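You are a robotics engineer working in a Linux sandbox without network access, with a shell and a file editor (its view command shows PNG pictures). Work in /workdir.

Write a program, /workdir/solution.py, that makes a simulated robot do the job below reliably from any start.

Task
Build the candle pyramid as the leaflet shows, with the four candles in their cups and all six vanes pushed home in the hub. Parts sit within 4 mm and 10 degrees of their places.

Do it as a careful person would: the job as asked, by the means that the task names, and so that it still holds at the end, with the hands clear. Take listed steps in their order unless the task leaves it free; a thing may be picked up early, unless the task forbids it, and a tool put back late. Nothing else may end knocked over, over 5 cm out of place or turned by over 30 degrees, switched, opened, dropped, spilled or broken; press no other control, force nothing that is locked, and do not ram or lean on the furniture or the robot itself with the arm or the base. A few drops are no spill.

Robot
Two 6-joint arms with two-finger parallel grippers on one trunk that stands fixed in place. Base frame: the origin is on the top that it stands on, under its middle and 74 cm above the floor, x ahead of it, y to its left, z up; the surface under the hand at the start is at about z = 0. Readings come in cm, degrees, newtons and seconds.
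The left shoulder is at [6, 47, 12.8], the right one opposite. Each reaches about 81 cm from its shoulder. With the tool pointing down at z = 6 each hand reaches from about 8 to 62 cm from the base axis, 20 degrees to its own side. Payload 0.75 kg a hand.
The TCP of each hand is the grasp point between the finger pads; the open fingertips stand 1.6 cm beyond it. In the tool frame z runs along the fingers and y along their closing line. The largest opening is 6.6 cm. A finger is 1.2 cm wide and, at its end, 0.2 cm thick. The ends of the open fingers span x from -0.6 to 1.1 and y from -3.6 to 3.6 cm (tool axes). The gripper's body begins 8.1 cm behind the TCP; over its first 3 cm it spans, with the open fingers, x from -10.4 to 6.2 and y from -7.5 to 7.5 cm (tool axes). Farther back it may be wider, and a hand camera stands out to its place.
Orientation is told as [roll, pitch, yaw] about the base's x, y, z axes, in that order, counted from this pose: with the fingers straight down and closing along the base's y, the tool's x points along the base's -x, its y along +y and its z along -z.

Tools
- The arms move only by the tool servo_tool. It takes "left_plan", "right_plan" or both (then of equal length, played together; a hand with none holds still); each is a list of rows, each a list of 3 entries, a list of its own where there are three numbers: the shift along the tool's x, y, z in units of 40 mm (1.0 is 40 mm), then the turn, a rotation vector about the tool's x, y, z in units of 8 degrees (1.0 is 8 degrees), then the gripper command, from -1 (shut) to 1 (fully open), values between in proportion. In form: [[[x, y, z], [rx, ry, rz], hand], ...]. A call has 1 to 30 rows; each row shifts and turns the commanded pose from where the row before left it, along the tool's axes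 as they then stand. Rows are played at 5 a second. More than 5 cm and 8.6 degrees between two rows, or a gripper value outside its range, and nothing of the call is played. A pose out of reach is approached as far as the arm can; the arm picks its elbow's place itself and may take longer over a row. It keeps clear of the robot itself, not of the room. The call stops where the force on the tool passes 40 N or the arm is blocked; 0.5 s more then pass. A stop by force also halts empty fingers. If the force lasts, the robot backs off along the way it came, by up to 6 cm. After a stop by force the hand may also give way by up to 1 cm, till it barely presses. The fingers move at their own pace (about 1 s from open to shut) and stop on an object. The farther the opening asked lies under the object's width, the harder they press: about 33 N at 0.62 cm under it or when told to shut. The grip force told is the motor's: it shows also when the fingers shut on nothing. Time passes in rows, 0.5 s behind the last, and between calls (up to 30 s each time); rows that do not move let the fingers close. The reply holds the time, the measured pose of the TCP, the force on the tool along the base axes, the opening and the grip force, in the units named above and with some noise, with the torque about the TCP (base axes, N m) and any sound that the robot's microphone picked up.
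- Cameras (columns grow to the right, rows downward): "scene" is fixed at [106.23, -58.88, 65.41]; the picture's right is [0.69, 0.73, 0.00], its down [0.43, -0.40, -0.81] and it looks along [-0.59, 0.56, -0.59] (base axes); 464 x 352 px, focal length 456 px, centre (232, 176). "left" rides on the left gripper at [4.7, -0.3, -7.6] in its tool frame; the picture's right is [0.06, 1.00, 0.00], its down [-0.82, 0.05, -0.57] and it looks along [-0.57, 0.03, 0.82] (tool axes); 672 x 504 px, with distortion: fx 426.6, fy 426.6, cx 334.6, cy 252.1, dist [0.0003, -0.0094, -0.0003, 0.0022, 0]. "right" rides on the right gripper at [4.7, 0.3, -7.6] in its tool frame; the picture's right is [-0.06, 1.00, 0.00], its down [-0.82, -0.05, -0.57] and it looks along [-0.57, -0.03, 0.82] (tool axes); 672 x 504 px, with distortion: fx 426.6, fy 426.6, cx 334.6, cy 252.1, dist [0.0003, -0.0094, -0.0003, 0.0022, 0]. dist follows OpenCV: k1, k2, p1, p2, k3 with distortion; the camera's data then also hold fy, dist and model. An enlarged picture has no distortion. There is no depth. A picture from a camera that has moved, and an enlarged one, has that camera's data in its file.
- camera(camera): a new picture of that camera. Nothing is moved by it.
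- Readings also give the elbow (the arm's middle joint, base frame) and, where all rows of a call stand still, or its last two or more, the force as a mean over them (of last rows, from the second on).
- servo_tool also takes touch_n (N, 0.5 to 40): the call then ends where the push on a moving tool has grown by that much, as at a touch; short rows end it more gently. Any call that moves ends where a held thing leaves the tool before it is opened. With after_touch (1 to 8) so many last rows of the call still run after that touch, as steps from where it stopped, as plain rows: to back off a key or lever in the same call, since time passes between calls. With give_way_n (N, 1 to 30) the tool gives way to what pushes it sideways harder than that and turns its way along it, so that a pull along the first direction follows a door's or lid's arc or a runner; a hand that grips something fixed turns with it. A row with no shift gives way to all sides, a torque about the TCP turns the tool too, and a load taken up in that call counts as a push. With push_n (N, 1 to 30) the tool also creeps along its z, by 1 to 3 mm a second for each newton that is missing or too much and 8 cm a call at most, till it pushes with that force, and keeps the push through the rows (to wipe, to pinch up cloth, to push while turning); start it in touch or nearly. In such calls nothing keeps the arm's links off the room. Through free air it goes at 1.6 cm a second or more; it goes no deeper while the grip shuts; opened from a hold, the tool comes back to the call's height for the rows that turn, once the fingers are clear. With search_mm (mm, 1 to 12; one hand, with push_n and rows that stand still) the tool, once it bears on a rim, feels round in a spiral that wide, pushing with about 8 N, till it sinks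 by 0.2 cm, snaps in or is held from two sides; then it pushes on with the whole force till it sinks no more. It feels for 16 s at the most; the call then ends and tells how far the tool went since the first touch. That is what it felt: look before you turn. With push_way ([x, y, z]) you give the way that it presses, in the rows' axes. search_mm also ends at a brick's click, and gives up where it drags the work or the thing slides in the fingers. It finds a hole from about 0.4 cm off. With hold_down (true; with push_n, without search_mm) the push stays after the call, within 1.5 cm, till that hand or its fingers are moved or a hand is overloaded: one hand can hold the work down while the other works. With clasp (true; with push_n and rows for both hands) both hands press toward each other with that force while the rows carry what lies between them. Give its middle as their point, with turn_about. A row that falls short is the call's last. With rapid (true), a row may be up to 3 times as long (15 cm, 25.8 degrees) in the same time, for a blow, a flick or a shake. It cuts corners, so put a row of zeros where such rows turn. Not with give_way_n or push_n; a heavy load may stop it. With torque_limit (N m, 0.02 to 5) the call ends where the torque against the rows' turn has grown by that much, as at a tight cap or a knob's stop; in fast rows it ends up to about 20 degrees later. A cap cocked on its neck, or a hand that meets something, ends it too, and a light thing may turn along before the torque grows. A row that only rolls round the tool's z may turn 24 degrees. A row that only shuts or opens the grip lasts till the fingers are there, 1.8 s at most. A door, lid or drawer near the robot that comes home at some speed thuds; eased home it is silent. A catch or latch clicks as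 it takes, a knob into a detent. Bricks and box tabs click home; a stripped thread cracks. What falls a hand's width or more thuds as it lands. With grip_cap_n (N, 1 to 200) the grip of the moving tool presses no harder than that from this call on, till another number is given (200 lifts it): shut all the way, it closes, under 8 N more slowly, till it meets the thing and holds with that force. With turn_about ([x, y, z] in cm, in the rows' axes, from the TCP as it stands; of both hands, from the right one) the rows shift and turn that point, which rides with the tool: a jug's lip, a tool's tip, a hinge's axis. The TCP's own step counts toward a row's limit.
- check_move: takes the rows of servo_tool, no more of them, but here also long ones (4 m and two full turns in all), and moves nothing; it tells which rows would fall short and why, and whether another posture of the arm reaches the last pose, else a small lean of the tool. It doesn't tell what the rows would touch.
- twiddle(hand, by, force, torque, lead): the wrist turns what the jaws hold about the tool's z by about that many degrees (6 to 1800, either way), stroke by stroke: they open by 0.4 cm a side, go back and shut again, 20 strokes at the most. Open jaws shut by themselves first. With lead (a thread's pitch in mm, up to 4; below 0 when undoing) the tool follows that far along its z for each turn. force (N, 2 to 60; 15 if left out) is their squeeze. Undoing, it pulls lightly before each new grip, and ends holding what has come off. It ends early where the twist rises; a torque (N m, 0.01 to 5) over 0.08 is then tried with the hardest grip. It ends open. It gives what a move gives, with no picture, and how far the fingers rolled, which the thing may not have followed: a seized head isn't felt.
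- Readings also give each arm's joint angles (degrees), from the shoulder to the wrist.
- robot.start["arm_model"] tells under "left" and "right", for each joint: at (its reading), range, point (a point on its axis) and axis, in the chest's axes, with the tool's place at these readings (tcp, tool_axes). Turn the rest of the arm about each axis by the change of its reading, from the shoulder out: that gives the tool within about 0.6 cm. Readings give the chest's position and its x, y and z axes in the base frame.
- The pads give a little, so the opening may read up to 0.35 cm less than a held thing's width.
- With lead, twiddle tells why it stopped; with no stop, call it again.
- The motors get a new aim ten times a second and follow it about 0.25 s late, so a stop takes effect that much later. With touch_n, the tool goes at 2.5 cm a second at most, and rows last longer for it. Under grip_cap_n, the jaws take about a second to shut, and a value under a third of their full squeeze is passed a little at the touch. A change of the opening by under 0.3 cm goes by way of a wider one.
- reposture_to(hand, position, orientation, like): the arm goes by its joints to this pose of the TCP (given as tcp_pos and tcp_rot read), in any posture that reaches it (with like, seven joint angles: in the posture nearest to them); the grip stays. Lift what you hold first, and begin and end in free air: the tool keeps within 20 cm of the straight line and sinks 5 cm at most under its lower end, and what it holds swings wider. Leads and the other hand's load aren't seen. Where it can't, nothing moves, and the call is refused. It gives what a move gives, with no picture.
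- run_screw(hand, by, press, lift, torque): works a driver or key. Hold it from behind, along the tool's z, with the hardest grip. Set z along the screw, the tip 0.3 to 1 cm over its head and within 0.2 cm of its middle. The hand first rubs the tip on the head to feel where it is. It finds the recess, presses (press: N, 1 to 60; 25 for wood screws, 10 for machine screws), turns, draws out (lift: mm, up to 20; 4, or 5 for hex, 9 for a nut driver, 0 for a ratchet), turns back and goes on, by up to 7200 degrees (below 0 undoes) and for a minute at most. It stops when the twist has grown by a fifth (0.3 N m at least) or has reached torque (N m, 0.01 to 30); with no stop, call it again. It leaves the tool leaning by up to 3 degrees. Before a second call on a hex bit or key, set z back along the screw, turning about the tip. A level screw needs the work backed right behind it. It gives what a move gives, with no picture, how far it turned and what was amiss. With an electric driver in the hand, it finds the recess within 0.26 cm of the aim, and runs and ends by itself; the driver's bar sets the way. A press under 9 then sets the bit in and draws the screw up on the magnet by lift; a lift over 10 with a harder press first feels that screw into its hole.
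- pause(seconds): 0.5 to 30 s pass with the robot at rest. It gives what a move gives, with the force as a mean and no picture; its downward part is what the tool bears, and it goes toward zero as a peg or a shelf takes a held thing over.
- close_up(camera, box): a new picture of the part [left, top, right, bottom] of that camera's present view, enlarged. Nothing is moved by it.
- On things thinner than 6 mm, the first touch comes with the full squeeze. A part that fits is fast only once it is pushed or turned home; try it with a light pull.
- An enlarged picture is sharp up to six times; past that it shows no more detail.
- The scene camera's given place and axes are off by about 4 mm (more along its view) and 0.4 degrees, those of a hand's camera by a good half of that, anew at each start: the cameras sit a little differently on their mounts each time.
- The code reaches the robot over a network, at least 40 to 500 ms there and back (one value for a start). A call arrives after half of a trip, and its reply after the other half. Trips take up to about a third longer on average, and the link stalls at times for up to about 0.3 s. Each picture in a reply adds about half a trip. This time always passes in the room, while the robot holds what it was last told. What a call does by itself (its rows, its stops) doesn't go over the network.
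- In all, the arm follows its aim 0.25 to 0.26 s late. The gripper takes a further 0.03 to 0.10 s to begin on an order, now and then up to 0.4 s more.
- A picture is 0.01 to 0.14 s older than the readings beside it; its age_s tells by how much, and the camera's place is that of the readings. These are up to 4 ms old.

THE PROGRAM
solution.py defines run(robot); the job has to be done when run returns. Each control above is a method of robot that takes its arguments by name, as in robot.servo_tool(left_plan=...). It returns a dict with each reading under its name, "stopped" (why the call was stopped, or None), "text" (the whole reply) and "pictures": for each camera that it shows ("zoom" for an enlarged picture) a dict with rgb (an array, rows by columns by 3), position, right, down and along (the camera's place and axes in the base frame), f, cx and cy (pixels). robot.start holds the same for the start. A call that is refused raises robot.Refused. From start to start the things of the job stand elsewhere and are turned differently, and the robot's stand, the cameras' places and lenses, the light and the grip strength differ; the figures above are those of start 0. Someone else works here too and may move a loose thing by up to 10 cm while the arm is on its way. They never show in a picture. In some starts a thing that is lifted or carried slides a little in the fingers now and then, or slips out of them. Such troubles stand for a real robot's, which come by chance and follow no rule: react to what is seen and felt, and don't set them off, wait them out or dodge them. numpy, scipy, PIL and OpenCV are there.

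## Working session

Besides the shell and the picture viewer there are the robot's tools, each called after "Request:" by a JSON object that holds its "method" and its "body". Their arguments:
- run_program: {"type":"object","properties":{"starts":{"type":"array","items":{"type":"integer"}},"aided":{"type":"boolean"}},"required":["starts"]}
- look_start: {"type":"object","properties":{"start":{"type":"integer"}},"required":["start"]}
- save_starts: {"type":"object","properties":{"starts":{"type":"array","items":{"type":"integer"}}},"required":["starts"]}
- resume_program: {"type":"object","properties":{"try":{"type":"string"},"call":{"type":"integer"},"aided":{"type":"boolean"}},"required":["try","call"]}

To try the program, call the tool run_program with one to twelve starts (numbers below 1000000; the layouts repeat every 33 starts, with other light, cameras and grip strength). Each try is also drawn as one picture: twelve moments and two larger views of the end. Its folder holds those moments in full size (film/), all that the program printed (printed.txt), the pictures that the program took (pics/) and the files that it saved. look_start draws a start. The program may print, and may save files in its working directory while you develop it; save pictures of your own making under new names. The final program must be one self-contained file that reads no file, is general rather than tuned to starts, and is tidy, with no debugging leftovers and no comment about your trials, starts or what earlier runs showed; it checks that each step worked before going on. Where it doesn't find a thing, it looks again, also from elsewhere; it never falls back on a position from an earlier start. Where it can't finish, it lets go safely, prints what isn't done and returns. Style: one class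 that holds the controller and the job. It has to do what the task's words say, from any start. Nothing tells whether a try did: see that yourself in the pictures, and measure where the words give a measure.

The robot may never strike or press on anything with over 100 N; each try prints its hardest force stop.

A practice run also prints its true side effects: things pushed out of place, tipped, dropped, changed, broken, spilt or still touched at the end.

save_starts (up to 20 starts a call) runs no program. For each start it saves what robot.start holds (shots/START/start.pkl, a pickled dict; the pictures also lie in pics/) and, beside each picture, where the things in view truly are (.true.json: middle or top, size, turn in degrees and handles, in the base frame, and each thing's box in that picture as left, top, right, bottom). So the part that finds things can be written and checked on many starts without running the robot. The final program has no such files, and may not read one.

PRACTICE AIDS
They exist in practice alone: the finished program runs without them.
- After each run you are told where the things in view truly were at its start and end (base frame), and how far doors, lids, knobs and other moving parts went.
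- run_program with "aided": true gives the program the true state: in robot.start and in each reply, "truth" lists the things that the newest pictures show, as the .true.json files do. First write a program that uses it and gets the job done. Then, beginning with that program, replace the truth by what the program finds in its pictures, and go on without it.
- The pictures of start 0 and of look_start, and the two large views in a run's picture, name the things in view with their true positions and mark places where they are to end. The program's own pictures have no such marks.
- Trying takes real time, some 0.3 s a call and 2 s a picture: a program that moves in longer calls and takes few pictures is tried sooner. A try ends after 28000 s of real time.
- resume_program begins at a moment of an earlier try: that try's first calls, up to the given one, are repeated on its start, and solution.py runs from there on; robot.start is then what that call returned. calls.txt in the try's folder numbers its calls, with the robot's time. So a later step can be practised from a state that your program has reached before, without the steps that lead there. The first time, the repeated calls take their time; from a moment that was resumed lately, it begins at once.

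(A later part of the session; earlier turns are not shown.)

```bash
cd /workdir; cat src/j_job.py src/z_run.py exp/dev.py exp/run1.py exp/run2.py
```

```text
    # ------------------------------------------------------------ the job

    def start_up(self):
        """Finds the parts, and learns from the hands' cameras how far off the arms' readings are."""
        for arm in self.arms:
            self.park(arm)
        self.survey()
        for arm, near in product(self.arms, (False, True)):
            if near:
                self.observe(arm, [], self.middle(self.foot if self.foot.known else self.board)[None], [self.foot])
            view = self.picture(arm.camera)
            self.track(view, arm.camera, arm.hand)
            known = [body for body in self.parts if body.known]
            result = known and self.try_fit(view, arm.camera, self.board, known)
            LOG('group', result and (round(result.score, 2), round(norm(result.z), 1)))
            if result and result.score > .45:
                self.take_fit(result)
                for body in known:
                    self.track(view, arm.camera, body)
        self.find_missing(scene=False)
        if not self.foot.known:
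            raise Trouble('the foot is not to be found')
        self.plan_seats()

    def seat(self, sort, local, stages, turns=np.eye(4)[None], tips=((0, 0, 0),), parent=None):
        """A place for a part. Its stages tell how far short of it the part meets each opening, and whose that is."""
        return Record(kind=sort, parent=parent or self.foot, local=local, stages=stages, turns=turns, part=None,
                      tips=np.array(tips, float), way=EX if sort is VANE else EZ)

    def plan_seats(self):
        """The seats in the leaflet's order."""
        foot, hub, posts = [self.foot], [self.hub], self.of_kind(POST)
        turntable, yoke, shaft = (self.of_kind(sort) for sort in (TURNTABLE, YOKE, SHAFT))

        def far_first(places):
            return sorted(places, key=lambda T: -norm(carry(self.place(self.foot), T[:3, 3]) - self.right.shoulder))

        self.seats = [
            self.seat(TURNTABLE, shift(z=1.6), [(1, foot)], spins(10)),
            *[self.seat(POST, T, [(TENON, foot)], spins(10)) for T in far_first([shift(x, 0, 1.72) for x in (-POST_X, POST_X)])],
            self.seat(YOKE, shift(z=14.1), [(TENON, posts)], spins(180), [(-POST_X, 0, 0), (POST_X, 0, 0)]),
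            self.seat(SHAFT, shift(z=1.6), [(13.7, yoke), (4.4, turntable)], spins(10)),
            *[self.seat(CANDLE, T, [(1.3, foot)], spins(6)) for T in far_first([shift(x, y, 1.7) for x, y in CUPS])],
            self.seat(HUB, shift(z=HUB_HEIGHT), [(HUB_BORE, shaft)], spins(10)),
            *[self.seat(VANE, T, [(TENON, hub)], tips=[(-TENON, 0, 0)], parent=self.hub) for T in SOCKETS]]

    def open_seats(self):
        """The seat that is next; of the vanes' seats, any may be."""
        seats = [seat for seat in self.seats if not seat.part]
        return seats if seats and seats[0].kind is VANE else seats[:1]

    def loose(self, sort):
        return [body for body in self.of_kind(sort) if body.known and not body.seat]

    def source(self, body, extra=()):
        """The station at which a part lies now; one that is stuck in a seat has to leave it the way it came."""
        seat = body.stuck_in
        way = self.way_out(seat) * (seat.stages[0][0] + 1.5) if seat else (0, 0, 3)
        return self.station(body, body, body.kind.alike, way, without=[seat.parent] if seat else (), extra=extra)

    def goal(self, body, seats, without=(), extra=()):
        """The station of some seats. A part had best be turned as the leaflet draws it, the hub as suits the vanes."""
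        choices = [(seat, T) for seat in seats for T in seat.turns]
        homes = {seat: self.home(seat) @ shift(.3 * (seat.kind is VANE)) for seat in seats}
        poses = np.array([homes[seat] @ T for seat, T in choices])
        yaws, costs = np.array([heading(T[:3, 0]) for T in poses]), 0.
        if body.kind in (TURNTABLE, POST):
            off = np.abs(wrap(yaws - heading(self.place(self.foot)[:3, 0]), 90 if body.kind is POST else 180))
            costs = np.minimum(off, 15) / (5 if body.kind is POST else 10)
        elif body.kind is HUB and self.wished is not None:
            costs = np.abs(wrap(yaws - self.wished, 60)) / 8
        ways = [homes[seat][:3, :3] @ seat.way * (seat.stages[0][0] + 1.5) for seat, _ in choices]
        station = self.station(body, None, poses, ways, costs, without, extra)
        station.seats = choices
        return station

    def plan_direct(self, bodies, seats, limit, **options):
        """The best move that brings one of some parts straight to one of some seats."""
        best = None
        for body in sorted(bodies, key=lambda body: (body.failures, abs(self.middle(body)[1]))):
            plan = self.plan_carry(self.source(body), self.goal(body, seats, **options), limit - 1.5 * body.failures)
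            if plan:
                best, limit = plan, plan.cost + 1.5 * body.failures - .5
        return best

    def plan_move(self, bodies, seats, **options):
        """The best move toward some seats: straight there, or to a place where a part can be gripped better."""
        plan = self.plan_direct(bodies, seats, 14., **options)
        body = plan.start.body if plan else min(bodies, key=lambda body: body.failures)
        limit = plan.cost + 1.5 * body.failures - DETOUR * (1 + body.relays) if plan else 25.
        plan = self.plan_relay(self.source(body), self.goal(body, seats, **options), limit) or plan
        if not plan:
            body.failures += 1
            raise Trouble(f'no hand can bring the {body.name} to its seat')
        LOG('plan', plan.start.body.name, plan.arm.name, plan.cost, 'direct' if plan.goal.seats else 'relay')
        return plan

    def plan_vane(self):
        """The best move of a vane if the hub could be turned at will; notes the heading that its socket should have."""
        seats = [self.seat(VANE, shift(z=HUB_HEIGHT) @ T @ SOCKETS[0], [(TENON, [])]) for T in spins(10)]
        plan = self.plan_move(self.loose(VANE), seats, without=[self.hub, *self.rotor()])
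        last = plan if plan.goal.seats else plan.then
        self.wished = heading(last.goal.poses[last.last][:3, 0])
        return plan

    def prepare(self, sort):
        """Brings a part within easy reach, if the growing pyramid would bar the way to it."""
        index = [seat.kind for seat in self.seats].index(sort)
        earlier = [(seat.kind.model, self.home(seat)) for seat in self.seats[:index]]
        for body in self.loose(sort):
            goal = self.goal(body, [self.seats[index]], extra=earlier)
            late = self.plan_carry(self.source(body, earlier), goal, 14.)
            plan = self.plan_relay(self.source(body), goal, late.cost - DETOUR if late else 25., earlier)
            LOG('prepare', sort.name, late and late.cost, plan and (plan.arm.name, round(plan.cost, 1), plan.then.arm.name, round(plan.then.cost, 1)))
            if plan and not self.carry_out(plan):
                return
        self.prepared.append(sort)

    def carry_out(self, plan):
        """Makes a planned move. False if the part turns out to lie elsewhere."""
        arm, body = plan.arm, plan.start.body
        body.failures += 1
        if not self.take(plan):
            body.failures -= .7
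            return False
        if plan.goal.seats:
            self.place_held(arm, plan.goal)
        else:
            self.put_down(arm, [plan.goal])
            body.relays += 1
        body.failures = 0
        return True

    def place_held(self, arm, goal):
        """Seats the part in a hand and checks it; puts it down if this grip has not served."""
        body, k = arm.held, self.best_place(arm, goal)
        arm.tries += 1
        if k is None or arm.tries > 2:
            return self.put_down(arm)
        seat, turned = goal.seats[k]
        seat.local = seat.local @ turned
        self.insert(arm, seat)
        last = all(other.part for other in self.seats if other.kind is seat.kind)
        self.review([other.part for other in self.seats if other.part] if last else
                    [member for member in seat.stages[0][1] if member.seat] + [body])

    def advance(self):
        """Does the next thing that the job needs."""
        seats = self.open_seats()
        sort, bodies = seats[0].kind, self.loose(seats[0].kind)
        for arm in self.arms:
            if arm.held:
                return self.place_held(arm, self.goal(arm.held, seats)) if arm.held.kind is sort else self.put_down(arm)
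        if not bodies or not self.foot.known:
            raise Trouble(f'the {sort.name if self.foot.known else FOOT.name} is not to be found')
        for body, seat in product(bodies, seats):
            if self.misfit(body, seat) < 1 and not body.stuck_in:
                seat.part, body.seat = body, seat
                return self.attach(body, seat.parent)
        for far in (YOKE, HUB):
            if far not in self.prepared:
                return self.prepare(far)
        if sort is HUB and self.loose(VANE):
            self.plan_vane()
        plan = self.plan_vane() if sort is VANE else self.plan_move(bodies, seats)
        if sort is VANE and plan.goal.seats:
            plan = self.plan_direct(bodies, seats, plan.cost + 1.5 * plan.start.body.failures + 2.5)
        if plan:
            self.carry_out(plan)
        elif self.rotor():
            angles = [wrap(self.wished - heading(self.home(seat)[:3, 0])) for seat in seats]
            self.turn_rotor(float(np.clip(min(angles, key=abs), -70, 70)))
        else:
            self.unseat(self.hub)

    def build(self):
        """Works till every seat is filled, or till nothing has come of many tries."""
        most, setbacks, steps, troubled = 0, 0, 0, False
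        while setbacks < 8 and steps < 16 and (not self.seats or self.open_seats() or troubled):
            steps += 1
            try:
                if not self.seats:
                    self.start_up()
                elif troubled:
                    self.census()
                else:
                    self.advance()
                troubled = False
            except (Trouble, self.robot.Refused) as trouble:
                LOG('TROUBLE', trouble)
                setbacks, troubled, self.last_trouble = setbacks + 1, True, trouble
            filled = sum(seat.part is not None for seat in self.seats)
            if filled > most:
                most, setbacks, steps = filled, 0, 0
            LOG_STEP(self)

    def finish(self):
        """Frees the hands, takes them clear and tells what is not done."""
        for arm, action in product(self.arms, (self.put_down, self.park)):
            try:
                if arm.held or action == self.park:
                    action(arm)
            except (Trouble, self.robot.Refused) as trouble:
                print(f'The {arm.name} hand is not clear: {trouble}.')
        undone = [seat.kind.name for seat in self.seats if not seat.part or self.misfit(seat.part, seat) > 1.1]
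        if undone or not self.seats:
            print(f'Not done: {", ".join(undone) or "everything"}. Last trouble: {self.last_trouble}.')
        else:
            print('The pyramid is built.')


def run(robot):
    builder = PyramidBuilder(robot)
    try:
        builder.build()
    finally:
        builder.finish()


# ================================================================ DEV HARNESS
import resource, io, pickle, time, os, sys, traceback, re
np.set_printoptions(precision=2, suppress=True, linewidth=220)
NAME={'pyramid foot':'foot','tree turntable':'turntable','turned post':'post','pyramid yoke':'yoke','brass shaft':'shaft','small beeswax candle':'candle','vane hub':'hub','pyramid vane':'vane'}
_S = Record(calls=0, t=0., out=None, pics=0, truth=None, t0=time.time())
def LOG(*a):
    if _S.out is None: _S.out = open('log.txt', 'a')
    a = [np.round(x, 2) if isinstance(x, (float, np.floating)) else x for x in a]
    print(f'[{_S.calls} {_S.t:.0f}s]', *[str(x).replace('\n', '') for x in a], file=_S.out, flush=True)
def draw(view, placed, slices, scale=1, colors=None):
    im = cv2.resize(view.rgb, None, fx=scale, fy=scale, interpolation=cv2.INTER_CUBIC)
    for k, (m, T) in enumerate(placed):
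        e = edge_points(view, m, T, slices, 1500, 4 / scale)
        if e is None: continue
        for u in project(view, carry(T, e.local)):
            u = (u + .5) * scale - .5
            im[min(int(round(u[1])), im.shape[0] - 1), min(int(round(u[0])), im.shape[1] - 1)] = colors[k] if colors else (0, 255, 255)
    return im
class Spy:
    def __init__(s, robot): s.r = robot; s.start = robot.start; s.Refused = robot.Refused
    def __getattr__(s, name):
        def call(**k):
            r = getattr(s.r, name)(**k); _S.calls += 1; _S.t = r.get('t', _S.t)
            if r.get('truth'): _S.truth = r['truth']
            extra = [l for l in r['text'].split('\n') if l.strip() and not re.match(r'(t:|left_|right_|chest|(left|right) joints allow|Picture|picture|hardest press|stops so far)', l)]
            if name not in ('camera', 'close_up') and (extra or r['stopped']): LOG('TEXT', name, r['stopped'], ' | '.join(extra)[:400])
            return r
        return call
def _globals():
    g = {}
    for k in KINDS:
        g['k' + k.name] = k; g['m' + k.name] = k.model
    return g
class _P(pickle.Pickler):
    def persistent_id(s, o):
        if isinstance(o, Spy): return 'robot'
        if o is Record: return 'Record'
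        if isinstance(o, Record):
            for n, v in _globals().items():
                if v is o: return n
def checkpoint(b, tag):
    d = dict(b.__dict__); d['reply'] = None
    with open(f'ck_{_S.calls:04d}_{tag}.pkl', 'wb') as f: _P(f).dump(d)
def restore(path, robot):
    class U(pickle.Unpickler):
        def persistent_load(s, n): return robot if n == 'robot' else Record if n == 'Record' else _globals()[n]
    b = Dev.__new__(Dev); b.__dict__.update(U(open(path, 'rb')).load())
    return b
class Dev(PyramidBuilder):
    def picture(self, camera, points=None):
        self.flush()
        q0 = [a.q for a in self.arms]
        v = super().picture(camera, points)
        for a, q in zip(self.arms, q0):
            if VERBOSE and np.abs(a.q - q).max() > .08: LOG('  crept', a.name, a.q - q)
        _S.view = v, camera, [], _S.calls
        return v
    def flush(self):
        if getattr(_S, 'view', None) and _S.view[2]:
            v, c, L, n = _S.view; os.makedirs('ov', exist_ok=True)
            eye = inverse(self.place(c))
            if _S.calls == n:
                sl0 = gather_slices([(m, eye @ T) for m, T in self.solids([a for a in self.arms if a.camera is c]) + [(a.hand.model, self.place(a.hand)) for a in self.arms]])
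                im = draw(v, [(b.model, self.relative(b, c)) for b, _, _ in L], sl0, 1, [{True: (0, 255, 255), False: (255, 0, 0), None: (255, 255, 0)}[r] for _, r, _ in L])
                cv2.imwrite(f'ov/{n:04d}_{c.name}.jpg', im[..., ::-1], [1, 93])
            LOG('  look', c.name, f'f{v.f:.0f}', ' '.join(t for *_, t in L))
        _S.view = None
    def try_fit(self, *a, **k):
        r = super().try_fit(*a, **k); _S.fits = getattr(_S, 'fits', [])[-3:] + [r]
        return r
    def take_fit(self, r):
        _S.taken = r; super().take_fit(r)
    def track(self, view, camera, body, *a, **k):
        _S.fits = []; ok = super().track(view, camera, body, *a, **k); r = _S.taken if ok else _S.fits[0]
        if getattr(_S, 'view', None) and r is not None:
            pre = '' if r is _S.fits[0] else f'{_S.fits[0].score:.2f}>' + '>' * (_S.fits.index(r) - 1)
            _S.view[2].append((body, ok, f"{body.name[:4]}{ {True:'+',False:'-',None:'?'}[ok]}{pre}{r.score:.2f}/z{norm(r.z):.1f}/s{r.share:.1f}".replace('0.', '.')))
        return ok
    def look(self, *a, **k):
        r = super().look(*a, **k); self.flush(); return r
    def play(self, *a, **k):
        self.flush(); return super().play(*a, **k)
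    def compare(self, bodies=None):
        if not _S.truth: return
        out = ''
        for b in bodies or self.parts:
            c = carry(self.place(b), b.model.middle); ts = [t for t in _S.truth if NAME.get(t['name']) == b.name]
            if ts and b.known:
                t = min(ts, key=lambda t: norm(c - t['centre'])); out += f"{b.name} " + (f"{t['centre']} t{t['tilt']} " if bodies else '') + f"d{np.round(c - t['centre'], 2)} | "
        LOG('TRUTH', out)
    def watch(self, arm, seat, stage, *a, **k):
        r = super().watch(arm, seat, stage, *a, **k); self.compare([*stage[1], arm.held]); return r
    def review(self, bodies):
        try: return super().review(bodies)
        finally: self.compare(bodies[-2:]); LOG('MISFIT', ' '.join(f'{b.name[:2]}{self.misfit(b, b.seat):.1f}' for b in bodies if b.seat))
    def plan_seats(self):
        super().plan_seats(); self.seats = [s for s in self.seats if s.kind.name not in SKIP]
    def start_up(self):
        super().start_up(); self.flush(); self.compare()
def LOG_STEP(b):
    b.flush(); n = sum(s.part is not None for s in b.seats)
    t, b.last_trouble = b.last_trouble, str(b.last_trouble); checkpoint(b, str(n))
    LOG('STEP', n, 'cpu', round(time.process_time()), 'real', round(time.time() - _S.t0), 'MB', resource.getrusage(0).ru_maxrss // 1024)
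def start(robot):
    spy = Spy(robot); LOG('start')
    if robot.start['t'] > .5:
        path = open('/workdir/resume.txt').read().strip(); b = restore(path, spy); _S.calls = int(os.path.basename(path)[3:7])
        b.read(robot.start)
    else:
        b = Dev(spy)
    return b
VERBOSE = False
SKIP = ()
def run(robot):
    b = start(robot)
    try:
        b.build()
    except Exception:
        LOG('CRASH', ' // '.join(l.strip() for l in traceback.format_exc().split('\n') if '~~' not in l and '^^' not in l)[-900:]); print('CRASH'); return
    b.finish()
SKIP = ('candle',)
def run(robot):
    b = start(robot)
    try:
        b.build()
    except Exception:
        LOG('CRASH', ' // '.join(l.strip() for l in traceback.format_exc().split('\n') if '~~' not in l and '^^' not in l)[-900:]); print('CRASH'); return
    b.finish()
```

```bash
cd /workdir; cat src/d_state.py src/e_look.py
```

```text
# ---------------------------------------------------------------- the controller and the job

PLAY = spread(.04, .15)  # what the model of an arm leaves unexplained
BACK_OFF = 4.5  # from how far the open hand comes straight at a part
DETOUR = 4.  # the cost of putting a part down and taking it again
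LIFTS = np.array([(0, -7, 3, 0, 4, 0), (0, -16, 6, 0, 10, 0), (0, -30, 12, 0, 15, 0), (0, -35, 35, 0, 0, 0)])


class Trouble(Exception):
    """A step did not work."""


class PyramidBuilder:
    """Keeps track of every body with a Kalman filter, plans and makes the moves, and does the job's steps.

    The bodies form a tree. Each has a pose in its parent's axes and six errors in the filter: shift and turn in
    its own axes, or, for an arm, the offsets of its joint readings."""

    def __init__(self, robot):
        self.robot, self.random = robot, np.random.default_rng(0)
        self.bodies, self.doubt = [], np.zeros((0, 0))
        self.scene = self.add_camera('scene', None, np.eye(4), spread((.3, .3, .6), .4))
        self.left, self.right = self.arms = [self.add_arm(name, side) for name, side in (('left', 1), ('right', -1))]
        self.board = self.add_body('board', None, shift(54), spread((3, 5, .03), (.03, .03, 1.5)), board_model())
        self.stand = self.add_body('stand', None, shift(30.5), spread((2, 4, .1), (.2, 1, 4)), stand_model())
        self.parts = []
        for sort in KINDS:
            for _ in range(sort.count):
                self.parts.append(self.add_body(sort.name, self.board, np.eye(4), PLAY, sort.model, sort))
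        self.foot, self.hub = (self.of_kind(sort)[0] for sort in (FOOT, HUB))
        self.seats, self.refuted, self.prepared, self.wished, self.last_trouble = [], [], [], None, None
        self.read(robot.start)

    # ------------------------------------------------------------ where everything is

    def add_body(self, name, parent, local, doubt, model=None, sort=None):
        size = len(self.doubt)
        body = Record(name=name, parent=parent, local=local, model=model, kind=sort, known=sort is None, arm=None,
                      seat=None, stuck_in=None, finder=None, failures=0, relays=0, columns=slice(size, size + 6))
        self.bodies.append(body)
        self.doubt = np.pad(self.doubt, (0, 6))
        self.doubt[size:, size:] = doubt
        return body

    def add_camera(self, name, parent, carrier, doubt):
        picture = self.robot.start['pictures'][name]
        camera = self.add_body(name, parent, inverse(carrier) @ picture_pose(picture), doubt)
        camera.lens = make_view(picture)
        return camera

    def add_arm(self, name, side):
        start = self.robot.start
        arm = Record(name=name, side=side, offsets=np.zeros(6), q=read_joints(start, name), opening=6.6,
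                     held=None, release=WIDEST, bias=np.zeros(6), adrift=True,
                     shoulder=np.add(start['chest position'], start['arm_model'][name]['point'][1]))
        arm.base = self.add_body('base', None, np.eye(4), spread(.3, .4))
        arm.flange = self.add_body('flange', arm.base, np.eye(4), np.diag(np.radians([1.5, 1, 1, 3, 3, 4]) ** 2))
        arm.flange.arm = arm
        arm.hand = self.add_body('hand', arm.flange, np.eye(4), PLAY)
        arm.camera = self.add_camera(name, arm.hand, read_pose(start, name), spread((.15, .15, .5), .25))
        return arm

    def of_kind(self, sort):
        return [body for body in self.parts if body.kind is sort]

    def place(self, body):
        """A body's pose in the base frame."""
        return np.eye(4) if body is None else self.place(body.parent) @ body.local

    def relative(self, body, other):
        """A body's pose in another's axes."""
        return inverse(self.place(other)) @ self.place(body)

    def rates(self, body):
        """How a body moves in the base frame with each of the filter's errors."""
        rates = np.zeros((6, len(self.doubt)))
        while body is not None:
            arm = body.arm
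            own = joint_twists(joint_frames(arm.shoulder, arm.q + arm.offsets)) if arm else twists(body.local)
            rates[:, body.columns] = twists(self.place(body.parent)) @ own
            body = body.parent
        return rates

    def relative_rates(self, body, other):
        return twists(inverse(self.place(body))) @ (self.rates(body) - self.rates(other))

    def spot_rates(self, body, other, spot):
        """How a body moves against another at a spot, in the base frame."""
        return np.c_[np.eye(3), -cross(spot, np.eye(3)).T] @ (self.rates(body) - self.rates(other))

    def put(self, body, parent, local, doubt):
        """Forgets what was known of a body, and takes it to be here."""
        body.parent, body.local, body.known = parent, local, True
        self.doubt[body.columns] = self.doubt[:, body.columns] = 0
        self.doubt[body.columns, body.columns] = doubt

    def attach(self, body, parent):
        """From now on a body moves with this parent."""
        change = np.eye(len(self.doubt))
        change[body.columns] = self.relative_rates(body, parent)
        self.doubt = change @ self.doubt @ change.T
        body.local, body.parent = self.relative(body, parent), parent

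    def loosen(self, body, doubt):
        self.doubt[body.columns, body.columns] += doubt

    def correct(self, gain, step, certainty):
        """Takes in a measurement that is told in units of its own prior spread."""
        self.doubt -= gain @ (np.eye(len(step)) - np.linalg.inv(np.eye(len(step)) + certainty)) @ gain.T
        self.doubt = (self.doubt + self.doubt.T) / 2
        errors = gain @ step
        for body in self.bodies:
            if body.arm:
                body.arm.offsets += np.degrees(errors[body.columns])
                body.local = tool_pose(body.arm.shoulder, body.arm.q + body.arm.offsets)
            else:
                body.local = body.local @ nudge(errors[body.columns])

    def assume(self, rates, miss, noise):
        """Takes in that something which changes at these rates with the filter's errors is off by miss."""
        root = np.sqrt(rates @ self.doubt @ rates)
        self.correct((self.doubt @ rates / root)[:, None], np.array([miss * root / (root ** 2 + noise ** 2)]),
                     np.array([[(root / noise) ** 2]]))

    def read(self, reply):
        """Takes in a reply's readings. The tool's pose is told more finely than the joints, so both are used."""
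        self.reply = reply
        for arm in self.arms:
            q = read_joints(reply, arm.name)
            frames = joint_frames(arm.shoulder, q)
            weights = np.r_[np.full(3, 100.), np.full(3, 1300.)]
            rates = weights[:, None] * (twists(inverse(frames[-1])) @ joint_twists(frames))
            misses = weights * offset(frames[-1], read_pose(reply, arm.name))
            self.set_joints(arm, q + np.degrees(np.linalg.solve(rates.T @ rates + 1700. ** 2 * np.eye(6), rates.T @ misses)))
            arm.gap = max(round(float(reply[arm.name + '_finger_gap']), 2), 0.)
            arm.hand.model = fingers_model(arm.gap)
        return reply

    def set_joints(self, arm, q):
        """Puts an arm into a posture; what was learnt of its play fades with the change."""
        kept, columns = np.exp(-norm(q - arm.q) / 25), arm.hand.columns
        self.doubt[columns] *= kept
        self.doubt[:, columns] *= kept
        self.loosen(arm.hand, PLAY * (1 - kept ** 2))
        arm.hand.local = nudge(kept * offset(np.eye(4), arm.hand.local))
        arm.q, arm.flange.local = q, tool_pose(arm.shoulder, q + arm.offsets)

    def arm_solids(self, arm, q=None):
        """An arm's links and gripper as they are, or in another posture."""
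        frames = [arm.base.local @ T for T in joint_frames(arm.shoulder, (arm.q if q is None else q) + arm.offsets)]
        return [(UPPER_ARM_MODEL, frames[1]), (FOREARM_MODEL, frames[3]),
                (gripper_model(round(arm.gap, 1)), frames[6] @ arm.hand.local)]

    def other(self, arm):
        return self.left if arm is self.right else self.right

    def solids(self, without=()):
        """The models and poses of all that is known, but for some bodies or arms."""
        things = [body for body in [self.board, self.stand] + self.parts if body.known and body not in without]
        return ([(body.model, self.place(body)) for body in things]
                + [solid for arm in self.arms if arm not in without for solid in self.arm_solids(arm)])

    # ------------------------------------------------------------ looking

    def picture(self, camera, points=None):
        """A new view, enlarged round some points where that shows them better."""
        lens, zoom = camera.lens, 1
        if points is not None:
            points = carry(inverse(self.place(camera)), points)
            pixels = project(lens, points)
            low, high = np.clip((pixels.min(0), pixels.max(0)), 0, lens.size)
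            zoom = min(6., (lens.size / (high - low + 1)).min(), FINEST * np.median(points[:, 2]) / lens.f)
        if zoom > 1.3:
            half = lens.size / zoom / 2
            middle = np.clip((low + high) / 2, half, lens.size - half)
            reply = self.robot.close_up(camera=camera.name, box=np.r_[middle - half, middle + half].tolist())
        else:
            reply = self.robot.camera(camera=camera.name)
        view = make_view(reply['pictures']['zoom' if zoom > 1.3 else camera.name])
        self.find_cast(view, camera)
        return view

    def find_cast(self, view, camera):
        """Tells a picture's colour cast from the board."""
        eye = inverse(self.place(camera))
        grid = np.stack(np.meshgrid(np.arange(-15, 16, 1.5), np.arange(-39, 40, 1.5), BOARD_TOP + .05), -1).reshape(-1, 3)
        points = carry(eye @ self.place(self.board), grid)
        points = points[inside(view, project(view, points)) & (points[:, 2] > 3)]
        points = points[::len(points) // 200 + 1]
        if len(points) > 30:
            points = points[~hidden(points, gather_slices([(model, eye @ T) for model, T in self.solids()]))]
        if len(points) > 30:
            columns, rows = project(view, points).astype(int).T
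            camera.lens.cast = np.median(tints(cv2.blur(view.rgb, (3, 3))[rows, columns]), 1) - BOARD_TINTS
        view.cast = camera.lens.cast

    def panorama(self):
        """The scene camera's view, put together from enlarged pictures where it shows the work place."""
        wide, zoom = self.picture(self.scene), 3
        view = enlarged(wide, zoom)
        grid = np.stack(np.meshgrid(np.arange(-24, 23, 2), np.arange(-46, 47, 2), (0, 6)), -1).reshape(-1, 3)
        pixels = project(wide, carry(self.relative(self.board, self.scene), grid))
        tile = wide.size / (zoom + 1)
        for corner in tile * [(i, j) for i in range(zoom + 1) for j in range(zoom + 1)]:
            if ((pixels > corner) & (pixels < corner + tile)).all(1).sum() > 8:
                reply = self.robot.close_up(camera='scene', box=np.r_[corner, corner + tile].tolist())
                paste(view, make_view(reply['pictures']['zoom']))
        return view

    def hiders(self, camera, model, without):
        """A function that gives the slices that may hide a model, for each pose of it in the camera's axes."""
        eye = inverse(self.place(camera))
        others = [(other, eye @ T) for other, T in self.solids(without)]
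        spheres = np.array([carry(T, other.middle) for other, T in others]), np.array([m.radius for m, _ in others])

        def slices(T):
            middle = carry(T, model.middle)
            along = np.clip(spheres[0] @ unit(middle), 0, norm(middle))
            near = norm(spheres[0] - along[:, None] * unit(middle), axis=1) < spheres[1] + model.radius
            return gather_slices([(model, T)] + [solid for solid, close in zip(others, near) if close])
        return slices

    def try_fit(self, view, camera, body, group=None, slack=0.):
        """Fits a body to a view, within what the filter and some slack leave open; take_fit accepts the result.

        With a group of bodies, these are fitted in its stead, as one thing that goes with it."""
        model = joined([(member.model, self.relative(member, body)) for member in group]) if group else body.model
        rates, T = self.relative_rates(body, camera), self.relative(body, camera)
        slices = self.hiders(camera, model, (group or [body]) + [arm for arm in self.arms if body is arm.hand])
        edges = edge_points(view, model, T, slices(T), 80)
        if edges is None:
            return None
        doubt = self.doubt.copy()
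        doubt[body.columns, body.columns] += slack
        root = np.linalg.cholesky(rates @ doubt @ rates.T + fit_noise(view, edges.local, T) * (60 if group else 1))
        result = fit(view, model, T, root, slices, self.random)
        if result:
            result.body, result.slack, result.gain = body, slack, np.linalg.solve(root, rates @ doubt).T
        return result

    def take_fit(self, result):
        self.loosen(result.body, result.slack)
        self.correct(result.gain, result.z, result.certainty)

    def slack(self, body):
        """How a part may have moved unnoticed: in the fingers, in its seat, or on what it lies on."""
        if body.parent.name == 'hand':
            frame, doubt = inverse(body.local) @ shift(.3, 0, 1), spread((.3, .06, .3), (2, 6, 2))
        elif body.seat:
            frame, doubt = inverse(self.place(body)) @ self.home(body.seat), spread((.2, .2, .12), (2.5, 2.5, 8))
        else:
            frame = inverse(self.place(body)) @ shift(*carry(self.place(body), body.model.middle))
            doubt = spread((.4, .4, .08), (1.5, 1.5, 4))
        return twists(frame) @ doubt @ twists(frame).T

    def stir(self, body, share):
        """Allows for a share of a part's slack since it was last seen. One that stands in a seat stays down in it."""
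        self.loosen(body, share * self.slack(body))
        if body.seat and body.kind is not VANE:
            miss = carry(self.home(body.seat), body.model.middle) - self.middle(body)
            self.assume(self.spot_rates(body, self.foot, self.middle(body))[2], miss[2], .08)

    def track(self, view, camera, body):
        """Follows a body in a view, with more and more slack if it fits badly where it should be.

        True: seen; False: not there; None: this view cannot tell."""
        best = self.try_fit(view, camera, body)
        if best is None or best.length < 2.5 or (best.share < .3 and best.sway > 8):
            return None
        for scale in (.15, 1, 6) if body.kind and best.share > .25 and best.length > 5 else ():
            if best.score < .82 or norm(best.z) > 4:
                result = self.try_fit(view, camera, body, slack=scale * self.slack(body))
                gained = result and result.score - best.score + .03 * max(norm(best.z) - 3, 0)
                if result and result.length > .75 * best.length and result.score > .7 and gained > .07:
                    best = result
        if best.score < .64:
            return False if best.share > .3 else None
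        self.take_fit(best)
        return True

    def look(self, camera, bodies, points=None):
        """Takes a picture of some bodies, or of these points of them, and follows them in it."""
        if points is None:
            points = np.concatenate([carry(self.place(body), body.model.corners) for body in bodies])
        view = self.picture(camera, np.concatenate([points + way for way in (*np.eye(3), *-np.eye(3))]))
        return [self.track(view, camera, body) for body in bodies]

    def overlaps(self, body, T):
        """Whether a part with this pose in the board's axes would be where a known one is."""
        dots = carry(self.place(self.board) @ T, body.model.dots[::4])
        return any((distances(boxes([(other.model, self.place(other))]), dots) < .7).mean() > .4
                   for other in self.parts if other.known and other is not body)

    def unexplained(self, view, camera, sort, region):
        """Lines of sight (board's axes) to patches in a kind's colour that no known thing accounts for."""
        board = self.relative(self.board, camera)
        corners = carry(board, region)
        distance = np.median(np.maximum(corners[:, 2], 10))
        part = window(view, project(view, corners), 0, min(1, 7 * distance / view.f))
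        if part is None:
            return []
        spots = colour_spots(part, sort.material, sort.mark_size * part.f / distance)
        eye, rays = inverse(board)[:3, 3], sight_lines(part, spots) @ board[:3, :3]
        spots = eye + rays * ((BOARD_TOP + 1.5 - eye[2]) / np.minimum(rays[:, 2], -.05))[:, None]
        wanted = ((spots[:, :2] > region.min(0)[:2]) & (spots[:, :2] < region.max(0)[:2])).all(1)
        known = [(body.model, self.relative(body, camera)) for body in self.parts + [self.stand] if body.known]
        wanted[wanted] = ~hidden(carry(board, spots + 2.5 * rays)[wanted], gather_slices(known))
        return unit(distinct(spots[wanted], 1, sort.mark_size, 24) - eye) if wanted.any() else []

    def guesses(self, view, camera, sort, ray, tumbled):
        """The best rough poses (board's axes) of a part whose mark is on a line of sight, with their scores."""
        board = self.relative(self.board, camera)
        eye = inverse(board)[:3, 3]
        spot = carry(board, eye + ray * (BOARD_TOP + 1.5 - eye[2]) / ray[2])
        scale = min(1., 11 * spot[2] / view.f)
        part = window(view, project(view, spot[None]), (2 * sort.model.radius + 2) * view.f / spot[2], scale)
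        if part is None:
            return []

        def rate(rotations):
            poses = [board @ T for R in rotations for T in resting_poses(sort, eye, ray, R)]
            rated = [rough_score(part, sort.model, T) for T in poses]
            return sorted([(score, inverse(board) @ T) for score, T in rated], key=lambda pair: -pair[0])

        if not tumbled:
            step = np.clip(110 / sort.model.radius, 12, 20)
            return rate([turn(EZ, a) @ R for R in sort.rests for a in np.arange(0, sort.period, step)])[:4]
        rotations = [turn(EZ, a) @ turn(EY, np.degrees(np.arccos(b))) @ turn(EZ, c)
                     for a, b, c in self.random.uniform((0, -1, 0), (360, 1, 360), (2000, 3))]
        rated = rate([R for R in rotations if can_lie(sort.model, R)][:500])
        for count, angle in ((16, 13), (8, 7)):
            rated = rate([turn(self.random.normal(size=3), angle * (k > 0)) @ T[:3, :3]
                          for _, T in rated[:count] for k in range(16)])
        return rated[:4]

    def try_place(self, view, camera, body, T, free, wide=False):
        """Fits a part from a rough pose in the board's axes, flat on what it lies on or free to tilt."""
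        doubt = spread((.7, .7, .5), (13, 13, 10)) if free else spread((.6, .6, .03), (.3, .3, 7))
        if wide:
            along = T[:2, :3] @ np.cov(body.model.corners.T) @ T[:2, :3].T
            doubt[:2, :2] += .12 * along
        axes = twists(inverse(T) @ shift(*carry(T, body.model.middle)))
        self.put(body, self.board, T, axes @ doubt @ axes.T)
        result = self.try_fit(view, camera, body)
        body.known = False
        if result and result.share > .25 and can_lie(body.model, self.relative(camera, self.board) @ result.pose):
            eye = self.relative(camera, self.board)
            result.place, result.free = eye @ result.pose, free or abs(T[2, :3]).max() < .99
            if not free:
                ray = result.place[:3, 3] - eye[:3, 3]
                yaw = np.degrees(rotation_vector(result.place @ inverse(T))[2])
                result.place = pose(turn(EZ, yaw) @ T[:3, :3], eye[:3, 3] + ray * (T[2, 3] - eye[2, 3]) / ray[2])
            return result

    def polish(self, view, camera, body, T, free):
        """Fits a part again and again from a rough pose, in the end free to tilt if that fits clearly better."""
        best = self.try_place(view, camera, body, T, free, wide=True)
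        for free in (free, True, True, True):
            if not best or best.score < .42:
                break
            T = best.place.copy()
            if free:
                T[:3, 3] = grounded(body.model, T, self.relative(camera, self.board)[:3, 3])
            result = self.try_place(view, camera, body, T, free)
            if result and result.score > best.score + (.05 if free and not best.free else -.01):
                best = result
            elif free:
                break
        return best

    def adopt(self, view, camera, sort, results, least):
        """Takes the best fits that do not overlap for missing parts of a kind."""
        for result in sorted(filter(None, results), key=lambda result: -result.score):
            body = next(iter(self.missing(sort)), None)
            refuted = any(was is sort and by is camera and norm(carry(result.place, sort.model.middle) - place) < 2
                          for was, by, place in self.refuted)
            if body and result.score > least and not refuted and not self.overlaps(body, result.place):
                result = self.try_place(view, camera, body, result.place, result.free)
                if result and result.score > least - .06:
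                    body.known, body.finder = True, camera
                    self.take_fit(result)
                    LOG(body.name, 'adopt', result.free, round(result.score, 2)) if result.free or result.score < .84 else 0

    def missing(self, sort):
        return [body for body in self.of_kind(sort) if not body.known]

    def search(self, view, camera, sort, region, thorough=True):
        """Looks for the missing parts of a kind in a region that is given in the board's axes."""
        results = []
        for tumbled, least in ((False, .8), (True, .68))[:1 + thorough]:
            missing = self.missing(sort)
            if missing:
                rays = self.unexplained(view, camera, sort, region)[:6 if tumbled else None]
                guesses = [guess for ray in rays for guess in self.guesses(view, camera, sort, ray, tumbled)]
                guesses = sorted(guesses, key=lambda guess: -guess[0])[:3 * len(missing) + 6]
                results += [self.polish(view, camera, missing[0], T, tumbled) for _, T in guesses]
                self.adopt(view, camera, sort, results, least)

    def survey(self):
        """Finds the board, the leaflet's stand and the parts in the scene camera's pictures."""
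        view = self.panorama()
        small = window(view, np.array([(0, 0), view.size]), 0, .5)
        stores = joined([(sort.model, T) for sort in KINDS for T in STORES.get(sort.name, [])])
        for body, model in ((self.board, stores), (self.board, self.board.model), (self.stand, self.stand.model)):
            kept, body.model = body.model, model
            result = self.try_fit(view if model is stores else small, self.scene, body)
            body.model = kept
            if result:
                self.take_fit(result)
                self.loosen(body, spread((.3, .3, 0), (0, 0, .3)))
        self.find_cast(view, self.scene)
        for sort in KINDS:
            results = [self.try_place(view, self.scene, self.missing(sort)[0], T, False) for T in STORES.get(sort.name, [])]
            self.adopt(view, self.scene, sort, results, .58)
        for thorough in (False, True):
            for sort in KINDS:
                self.search(view, self.scene, sort, WORK_PLACE, thorough)
```

```bash
cd /workdir; cat src/f_plan.py src/g_move.py
```

```text
    # ------------------------------------------------------------ planning

    def postures(self, arm, T):
        """The joint readings at which the hand truly has this pose, or each of these."""
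        return joint_angles(arm.shoulder, inverse(arm.base.local) @ T @ inverse(arm.hand.local)) - arm.offsets

    def hand_pose(self, arm, q):
        return arm.base.local @ tool_pose(arm.shoulder, q + arm.offsets) @ arm.hand.local

    def obstacles(self, without=(), extra=()):
        """The boxes round the table and all that is known, but for some bodies or arms."""
        return boxes([(TABLE_MODEL, self.place(self.board)), *self.solids(without), *extra])

    def spaces(self, arm, q, gap, bounds):
        """How far from the boxes the hand's points are in a posture; the links' space counts as the palm's."""
        frames = joint_frames(arm.shoulder, q + arm.offsets)
        points = carry(arm.base.local @ frames[-1] @ arm.hand.local, hand_points(gap))
        fingers = 2 * len(FINGER_POINTS)
        spaces = np.r_[distances(bounds, points[:fingers], 3), distances(bounds, points[fingers:], 3.5)]
        links = np.concatenate([carry(frames[1], UPPER_ARM_POINTS), carry(frames[3], FOREARM_POINTS)])
        spaces[-1] = min(spaces[-1], distances(bounds, carry(arm.base.local, links), 8).min() - LINK_RADIUS)
        return spaces

    def clearance(self, arm, q, gap, bounds, load=None):
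        """The least room to spare round an arm in a posture; load gives points of a thing in its hand."""
        room = (self.spaces(arm, q, gap, bounds) - HAND_ROOM).min()
        return room if load is None else min(room, distances(bounds, carry(self.hand_pose(arm, q), load), 3).min())

    def route(self, arm, goal):
        """A few postures that lead to the goal on straight lines in the joints, clear of everything and, away
        from both ends, above whatever may lie on the board. None if there are none."""
        bounds, gap = self.obstacles([arm, arm.held]), max(arm.gap, arm.opening)
        load = arm.held and carry(arm.held.local, outline_points(arm.held.model))
        lows = np.concatenate([hand_points(gap)[::7], load if arm.held else np.zeros((1, 3))])
        hands = [self.hand_pose(arm, q) for q in (arm.q, goal)]
        ends = [carry(hand, lows) for hand in hands]
        rooms = [self.clearance(arm, q, gap, bounds, load) for q in (arm.q, goal)]

        def allowed(q, care):
            points = carry(self.hand_pose(arm, q), lows)
            aways = [norm((points - end)[:, :2], axis=1).max() for end in ends]
            height = min(9.5, *(end[:, 2].min() - .5 + .45 * care * max(away - 3, 0) for end, away in zip(ends, aways)))
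            room = min(1.8 * care, *(min(r - .1, .7 * care * r) + .15 * care * away for r, away in zip(rooms, aways)))
            return points[:, 2].min() > height and self.clearance(arm, q, gap, bounds, load) > room

        def free(a, b, care):
            count = int(travel(b - a) / 2) + 1
            return all(allowed(a + (b - a) * k / count, care) for k in sorted(range(1, count + 1), key=lambda k: k % 5))

        seeds = [arm.q, goal, (arm.q + goal) / 2]
        raised = [shift(z=up) @ hand @ shift(z=-back) for hand in hands for up, back in ((5, 0), (11, 0), (3, 6))]
        nodes = seeds[:2] + [np.clip(q + lift, JOINT_LOW, JOINT_HIGH) for q in seeds for lift in LIFTS]
        nodes += [q for q in self.postures(arm, np.array(raised)) if np.isfinite(strain(q))]
        for care in (1, 1, .7, .45):
            queue, paths = [(0., 0., 0, 0)], {}
            while queue:
                _, length, node, before = heapq.heappop(queue)
                if node in paths or (node and not free(nodes[before], nodes[node], care)):
                    continue
                paths[node] = paths.get(before, []) + [nodes[node]]
                if node == 1:
                    return paths[1][1:]
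                for k, q in enumerate(nodes):
                    longer = length + travel(q - nodes[node]) + 6
                    heapq.heappush(queue, (longer + travel(goal - q), longer, k, node))
            LOG('route is hard', arm.name, care, np.array(rooms), len(paths))
            strays = self.random.normal((0, -12, 10, 0, 5, 0), (10, 12, 15, 15, 15, 20), (6, 3, 6))
            nodes += list(np.clip(seeds + strays, JOINT_LOW, JOINT_HIGH).reshape(-1, 6))
        return None

    def station(self, body, parent, places, ways, costs=0., without=(), extra=()):
        """Where a part may be taken or left: its possible poses in a parent's axes, with their costs and the
        ways (base frame) along which it leaves or arrives."""
        return Record(body=body, places=places, poses=self.place(parent) @ places, seats=None, options={},
                      ways=np.broadcast_to(ways, (len(places), 3)), costs=np.broadcast_to(costs, len(places)),
                      bounds=self.obstacles([body, *self.arms, *without], extra))

    def roughly_clear(self, hands, bounds):
        """Which of many hand poses are worth a closer check."""
        clear = np.ones(len(hands), bool)
        for *middle, radius in HAND_BALLS[::-1]:
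            points = hands[clear, :3, :3] @ middle + hands[clear, :3, 3]
            clear[clear] = distances(bounds, points, radius + .1) > radius if len(points) else False
        return clear

    def options(self, arm, station, tools):
        """The costs of having the hand at each tool pose of a part at each pose of a station, room aside."""
        if (arm, id(tools)) not in station.options:
            wrists = (tools @ (0, 0, -HAND_LENGTH, 1)) @ station.poses[:, :3].transpose(0, 2, 1)
            near = (norm(wrists - arm.shoulder, axis=2) < 62) & (wrists[..., 2] > 4)
            ks, gs = np.nonzero(near)
            hands = station.poses[ks] @ tools[gs]
            keep = np.isfinite(strain(self.postures(arm, hands)))
            keep[keep] = self.roughly_clear(hands[keep], station.bounds)
            stops = hands[keep], hands[keep] @ shift(z=-BACK_OFF), hands[keep]
            stops[2][:, :3, 3] += station.ways[ks[keep]]
            postures = np.array([self.postures(arm, T) for T in stops])
            strains, smooth = strain(postures), np.abs(postures - postures[0]).max((0, 2), initial=0) < 65
            costs = np.full(near.shape, np.inf)
            costs[ks[keep], gs[keep]] = np.where(smooth, (strains.max(0) + strains[0]) / 2, np.inf)
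            station.options[arm, id(tools)] = Record(costs=costs + station.costs[:, None], checked=set(), tools=tools)
        return station.options[arm, id(tools)]

    def cramp(self, arm, station, k, grips, grip, hand):
        """The cost of what little room a hand has that comes to a part at one pose of a station and goes its way."""
        T, way = station.poses[k], station.ways[k]
        own, ease, gap = boxes([(station.body.model, T)]), np.inf, grips.gaps[grip]
        for back in (0, 1.2, 2.6, BACK_OFF):
            U = hand @ shift(z=-back)
            ease = min(ease, 2 * (distances(own, carry(U, hand_points(gap)), 2) / HAND_ROOM).min())
            if ease < grips.least:
                return np.inf
            ease = min(ease, (self.spaces(arm, self.postures(arm, U), gap, station.bounds) / HAND_ROOM).min())
        for part in np.linspace(1, 0, int(norm(way) / 2) + 2, endpoint=False):
            if ease < grips.least:
                return np.inf
            q = self.postures(arm, shift(*way * part) @ hand)
            ease = min(ease, (self.spaces(arm, q, grips.widths[grip], station.bounds) / HAND_ROOM).min())
        turned = hand @ inverse(grips.held[grip])
        if norm(turned - T) > .01:
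            points = carry(turned, outline_points(station.body.model))
            points[:, 2] = np.maximum(points[:, 2], BOARD_TOP + .6)
            ease = min(ease, distances(station.bounds, points).min() * 8)
        return 4 * max(1 - ease / 4.5, 0) ** 2 if ease >= grips.least else np.inf

    def easiest(self, arm, station, grips, tools, grip, limit):
        """The cheapest of a station's poses for a grip, with its cost; the room is checked only as far as needed."""
        options = self.options(arm, station, tools)
        costs = options.costs[:, grip]
        while True:
            k = costs.argmin()
            if costs[k] >= limit or (k, grip) in options.checked:
                return k, costs[k]
            costs[k] += self.cramp(arm, station, k, grips, grip, station.poses[k] @ tools[grip])
            options.checked.add((k, grip))

    def plan_carry(self, start, goal, limit=np.inf):
        """The best way for one hand to bring a part from one station to another, if one costs less than limit."""
        grips, plan = start.body.kind.grips, None
        for arm in self.arms:
            takes = self.options(arm, start, grips.poses).costs.min(0) + grips.costs
            if takes.min() >= limit:
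                continue
            puts = self.options(arm, goal, grips.held).costs.min(0) + np.where(grips.seats | (not goal.seats), 0, np.inf)
            for grip in np.argsort(takes + puts):
                if takes[grip] + puts[grip] >= limit:
                    break
                i, take = self.easiest(arm, start, grips, grips.poses, grip, limit - puts[grip] - grips.costs[grip])
                take += grips.costs[grip]
                if take + puts[grip] < limit:
                    k, put = self.easiest(arm, goal, grips, grips.held, grip, limit - take)
                    if take + put < limit:
                        limit = take + put
                        plan = Record(arm=arm, start=start, first=i, goal=goal, last=k, grip=grip, cost=limit)
        return plan

    def rests(self, body, extra=()):
        """Stations on the board where a part can be put down for the time being, those for both hands first."""
        sort = body.kind
        bounds = boxes([(other.model, self.relative(other, self.board)) for other in self.parts + [self.stand]
                        if other.known and other is not body])
        found = []
        for x in np.arange(-13, 12, 4):
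            for y in np.arange(-32, 33, 4):
                spot = carry(self.place(self.board), (x, y, 0))
                far = max(norm(spot - arm.shoulder) for arm in self.arms)
                for yaw in np.arange(0, sort.period if sort is VANE else min(sort.period, 180), 30):
                    R = turn(EZ, yaw) @ sort.rests[0]
                    T = pose(R, (x, y, BOARD_TOP + ((sort.model.middle - sort.model.corners) @ R[2]).max()) - R @ sort.model.middle)
                    points = carry(T, outline_points(sort.model))
                    room = distances(bounds, points).min()
                    if room > 1.8 and (np.abs(points[:, :2]) < (15.5, 39)).all() and (points[:, 1] > -17).all():
                        found.append((max(far - 66, 0) + 1.5 * (5 - room), len(found), T))
        for *_, T in sorted(found)[:150]:
            yield self.station(body, self.board, T @ sort.alike, (0, 0, 3), extra=extra)

    def plan_relay(self, start, goal, limit, extra=()):
        """The move that brings a part to a place with a better grip for its goal, if both moves cost less than limit."""
        plan = None
        for count, rest in enumerate(self.rests(start.body, extra)):
            if limit < 1.5 or count > np.interp(limit, (3, 5, 10), (4, 25, 150)):
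                break
            second = self.plan_carry(rest, goal, limit)
            first = second and self.plan_carry(start, rest, limit - second.cost)
            if first:
                plan, plan.then, limit = first, second, first.cost + second.cost - .3
        return plan

    # ------------------------------------------------------------ moving

    def rows(self, arm, aims):
        """The servo's rows that take an arm's command through these postures."""
        rows = []
        for q in aims:
            whole = offset(*tool_pose(arm.shoulder, np.array([arm.aim, q])))
            count = int(max(norm(whole[:3]) / 4.2, np.degrees(norm(whole[3:])) / 7.5)) + 1
            poses = tool_pose(arm.shoulder, np.linspace(arm.aim, q, count + 1))
            for step in map(offset, poses, poses[1:]):
                rows.append([(step[:3] / 4).tolist(), (np.degrees(step[3:]) / 8).tolist(), 2 * arm.opening / WIDEST - 1])
            arm.aim = q
        return rows

    def play(self, arm, aims, **options):
        """Commands an arm through some postures, and notices if it is stopped or loses what it holds."""
        if arm.adrift:
            self.anchor(arm)
        rows = self.rows(arm, aims)
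        for first in range(0, len(rows), 30):
            arm.adrift = True
            stopped = self.read(self.robot.servo_tool(**{arm.name + '_plan': rows[first:first + 30]}, **options))['stopped']
            arm.adrift = bool(stopped)
            self.feel_loads()
            if stopped:
                raise Trouble(f'a move was stopped: {stopped}')

    def feel_loads(self):
        for arm in self.arms:
            if arm.held and arm.gap < .35:
                body, arm.held, arm.opening, arm.adrift = arm.held, None, arm.release, True
                self.lose(body)
                for _ in range(2):
                    self.read(self.robot.servo_tool(**{arm.name + '_plan': [[[0] * 3, [0] * 3, 2 * arm.opening / WIDEST - 1]]}))
                raise Trouble(f'the {body.name} slipped out of the fingers')

    def neutral(self, arm):
        """The command under which an arm stays where it is without pushing."""
        return arm.q - lag(arm.q, 0) - arm.bias

    def anchor(self, arm):
        """Sends an arm to where it is, so that its command is known exactly again."""
        arm.aim, arm.adrift = self.neutral(arm), False
        T = tool_pose(arm.shoulder, arm.aim)
        self.read(self.robot.reposture_to(hand=arm.name, position=T[:3, 3].tolist(), orientation=told_turn(T),
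                                          like=self.reply[arm.name + '_joint angles']))

    def follow(self, arm, postures, learning=.15):
        """Takes the joints through some postures; each is commanded ahead by its sag and its friction. A share of
        what is missed at the end goes into later commands."""
        aims, reached, way = [], arm.q, np.zeros(6)
        for q in postures:
            moves = np.abs(q - reached) > .06
            way, reached = np.where(moves, np.sign(q - reached), way), np.where(moves, q, reached)
            aims.append(q - lag(q, way) - arm.bias)
        self.play(arm, aims)
        arm.bias += learning * np.clip(arm.q - reached, -1, 1)

    def go(self, arm, goal, insist=True):
        """Takes an arm to a posture by a clear way; if need be, the other arm is parked first."""
        path = self.route(arm, goal) if np.isfinite(goal).all() else None
        if path is None and insist and not self.other(arm).held:
            self.park(self.other(arm), insist=False)
            return self.go(arm, goal, insist=False)
        if path is None:
            raise Trouble(f'the {arm.name} arm finds no clear way')
        postures = []
        for a, b in zip([arm.q] + path, path):
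            steps = np.linspace(0, 1, int(travel(b - a) / 2.7) + 4)[1:, None]
            postures += list(a + (b - a) * (steps - .12 * np.sin(2 * np.pi * steps)))
        self.follow(arm, postures)

    def trace(self, arm, poses, learning=.15):
        """Takes the hand through some poses that lie near each other."""
        postures = self.postures(arm, np.array(poses))
        if not ((np.abs(np.diff(postures, axis=0, prepend=[arm.q])) < 25).all()
                and (postures > JOINT_LOW - 9).all() and (postures < JOINT_HIGH + 4).all()):
            raise Trouble(f'the {arm.name} arm cannot go straight there')
        self.follow(arm, postures, learning)

    def slide(self, arm, T, step=.8, learning=.15):
        """Takes the hand to a pose on a straight line."""
        start = self.place(arm.hand)
        whole = offset(start, T)
        parts = np.linspace(0, 1, int(max(norm(whole[:3]), 12 * norm(whole[3:])) / step) + 2)[1:]
        self.trace(arm, [start @ nudge(whole * part) for part in parts], learning)

    def home_in(self, arm, T, back, points, across, within, tries=3):
        """Takes the hand to a pose, again and again from a little way back, till some of its points are no
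        farther off than within; across weighs the directions."""
        for count in range(tries):
            if count:
                self.slide(arm, shift(*back) @ T, learning=0)
            self.slide(arm, T, .4, learning=.5 / (1 + count / 2))
            misses = (carry(self.place(arm.hand), points) - carry(T, points)) @ across
            LOG('  home_in', misses[0])
            if norm(misses, axis=1).max() < within:
                break

    def set_fingers(self, arm, opening, force=200):
        if arm.adrift:
            self.anchor(arm)
        arm.opening = opening
        self.play(arm, [arm.aim], grip_cap_n=force)

    def park(self, arm, insist=True):
        goal = self.postures(arm, pose(aim(-20 * arm.side, 80), (28, 36 * arm.side, 30)))
        if travel(goal - arm.q) > 4:
            self.go(arm, goal, insist)

    def reach(self, arm, poses):
        """Takes the hand to the first of some poses that it is going to work at, with the other arm out of the way."""
        other, postures = self.other(arm), self.postures(arm, np.array(poses))
        bounds = boxes(self.arm_solids(other))
        if np.isfinite(postures).all() and min(self.spaces(arm, q, WIDEST, bounds).min() for q in postures) < 3:
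            self.park(other)
        self.go(arm, postures[0])

    def viewpoints(self, arm, spots, subjects, doubt=np.eye(3), way=EZ):
        """Postures in which an arm's camera shows some spots, the best first: those with a free view that leaves
        the least of a doubt about their place across a way."""
        middle, eye = spots.mean(0), arm.camera.local[:3, 3]
        spots = np.concatenate([spots + 1.2 * side for side in (*np.eye(3), *-np.eye(3))])
        hands = np.array([pose(aim(azimuth, slope + 17), middle - aim(azimuth, slope)[:, 2] * distance) @ shift(*-eye)
                          for azimuth in range(-135, 136, 15) for slope in (10, 22, 35, 50) for distance in (27, 34, 42)])
        postures = self.postures(arm, hands)
        solids, bounds = self.solids([arm, *subjects]), self.obstacles([arm])
        across, rated = np.eye(3) - np.outer(way, way), []
        for q, hand, cost in zip(postures, hands, strain(postures)):
            if cost < 3 and hand[2, 3] > 12:
                place = carry(hand, eye)
                ray = unit(middle - place)
                shown = 1 - hidden(spots - place, gather_slices([(model, shift(*-place) @ T) for model, T in solids])).mean()
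                left = np.linalg.inv(np.linalg.inv(doubt) + shown ** 2 * (np.eye(3) - .99 * np.outer(ray, ray)) / .025 ** 2)
                rated.append((np.sqrt(np.trace(across @ left)) * 50 + 3 * (1 - shown) + cost / 3 + travel(q - arm.q) / 80, q))
        for _, q in sorted(rated, key=lambda pair: pair[0]):
            if self.spaces(arm, q, WIDEST, bounds).min() >= 3:
                yield q

    def observe(self, arm, tried, *wanted):
        """Takes an arm to the best of its viewpoints that it has not tried yet. False if there is none."""
        fresh = (q for q in self.viewpoints(arm, *wanted) if all(travel(q - old) > 10 for old in tried))
        for q in islice(fresh, 4):
            tried.append(q)
            if travel(q - arm.q) < 4:
                return True
            if self.route(arm, q):
                self.go(arm, q, insist=False)
                return True
        return False
```

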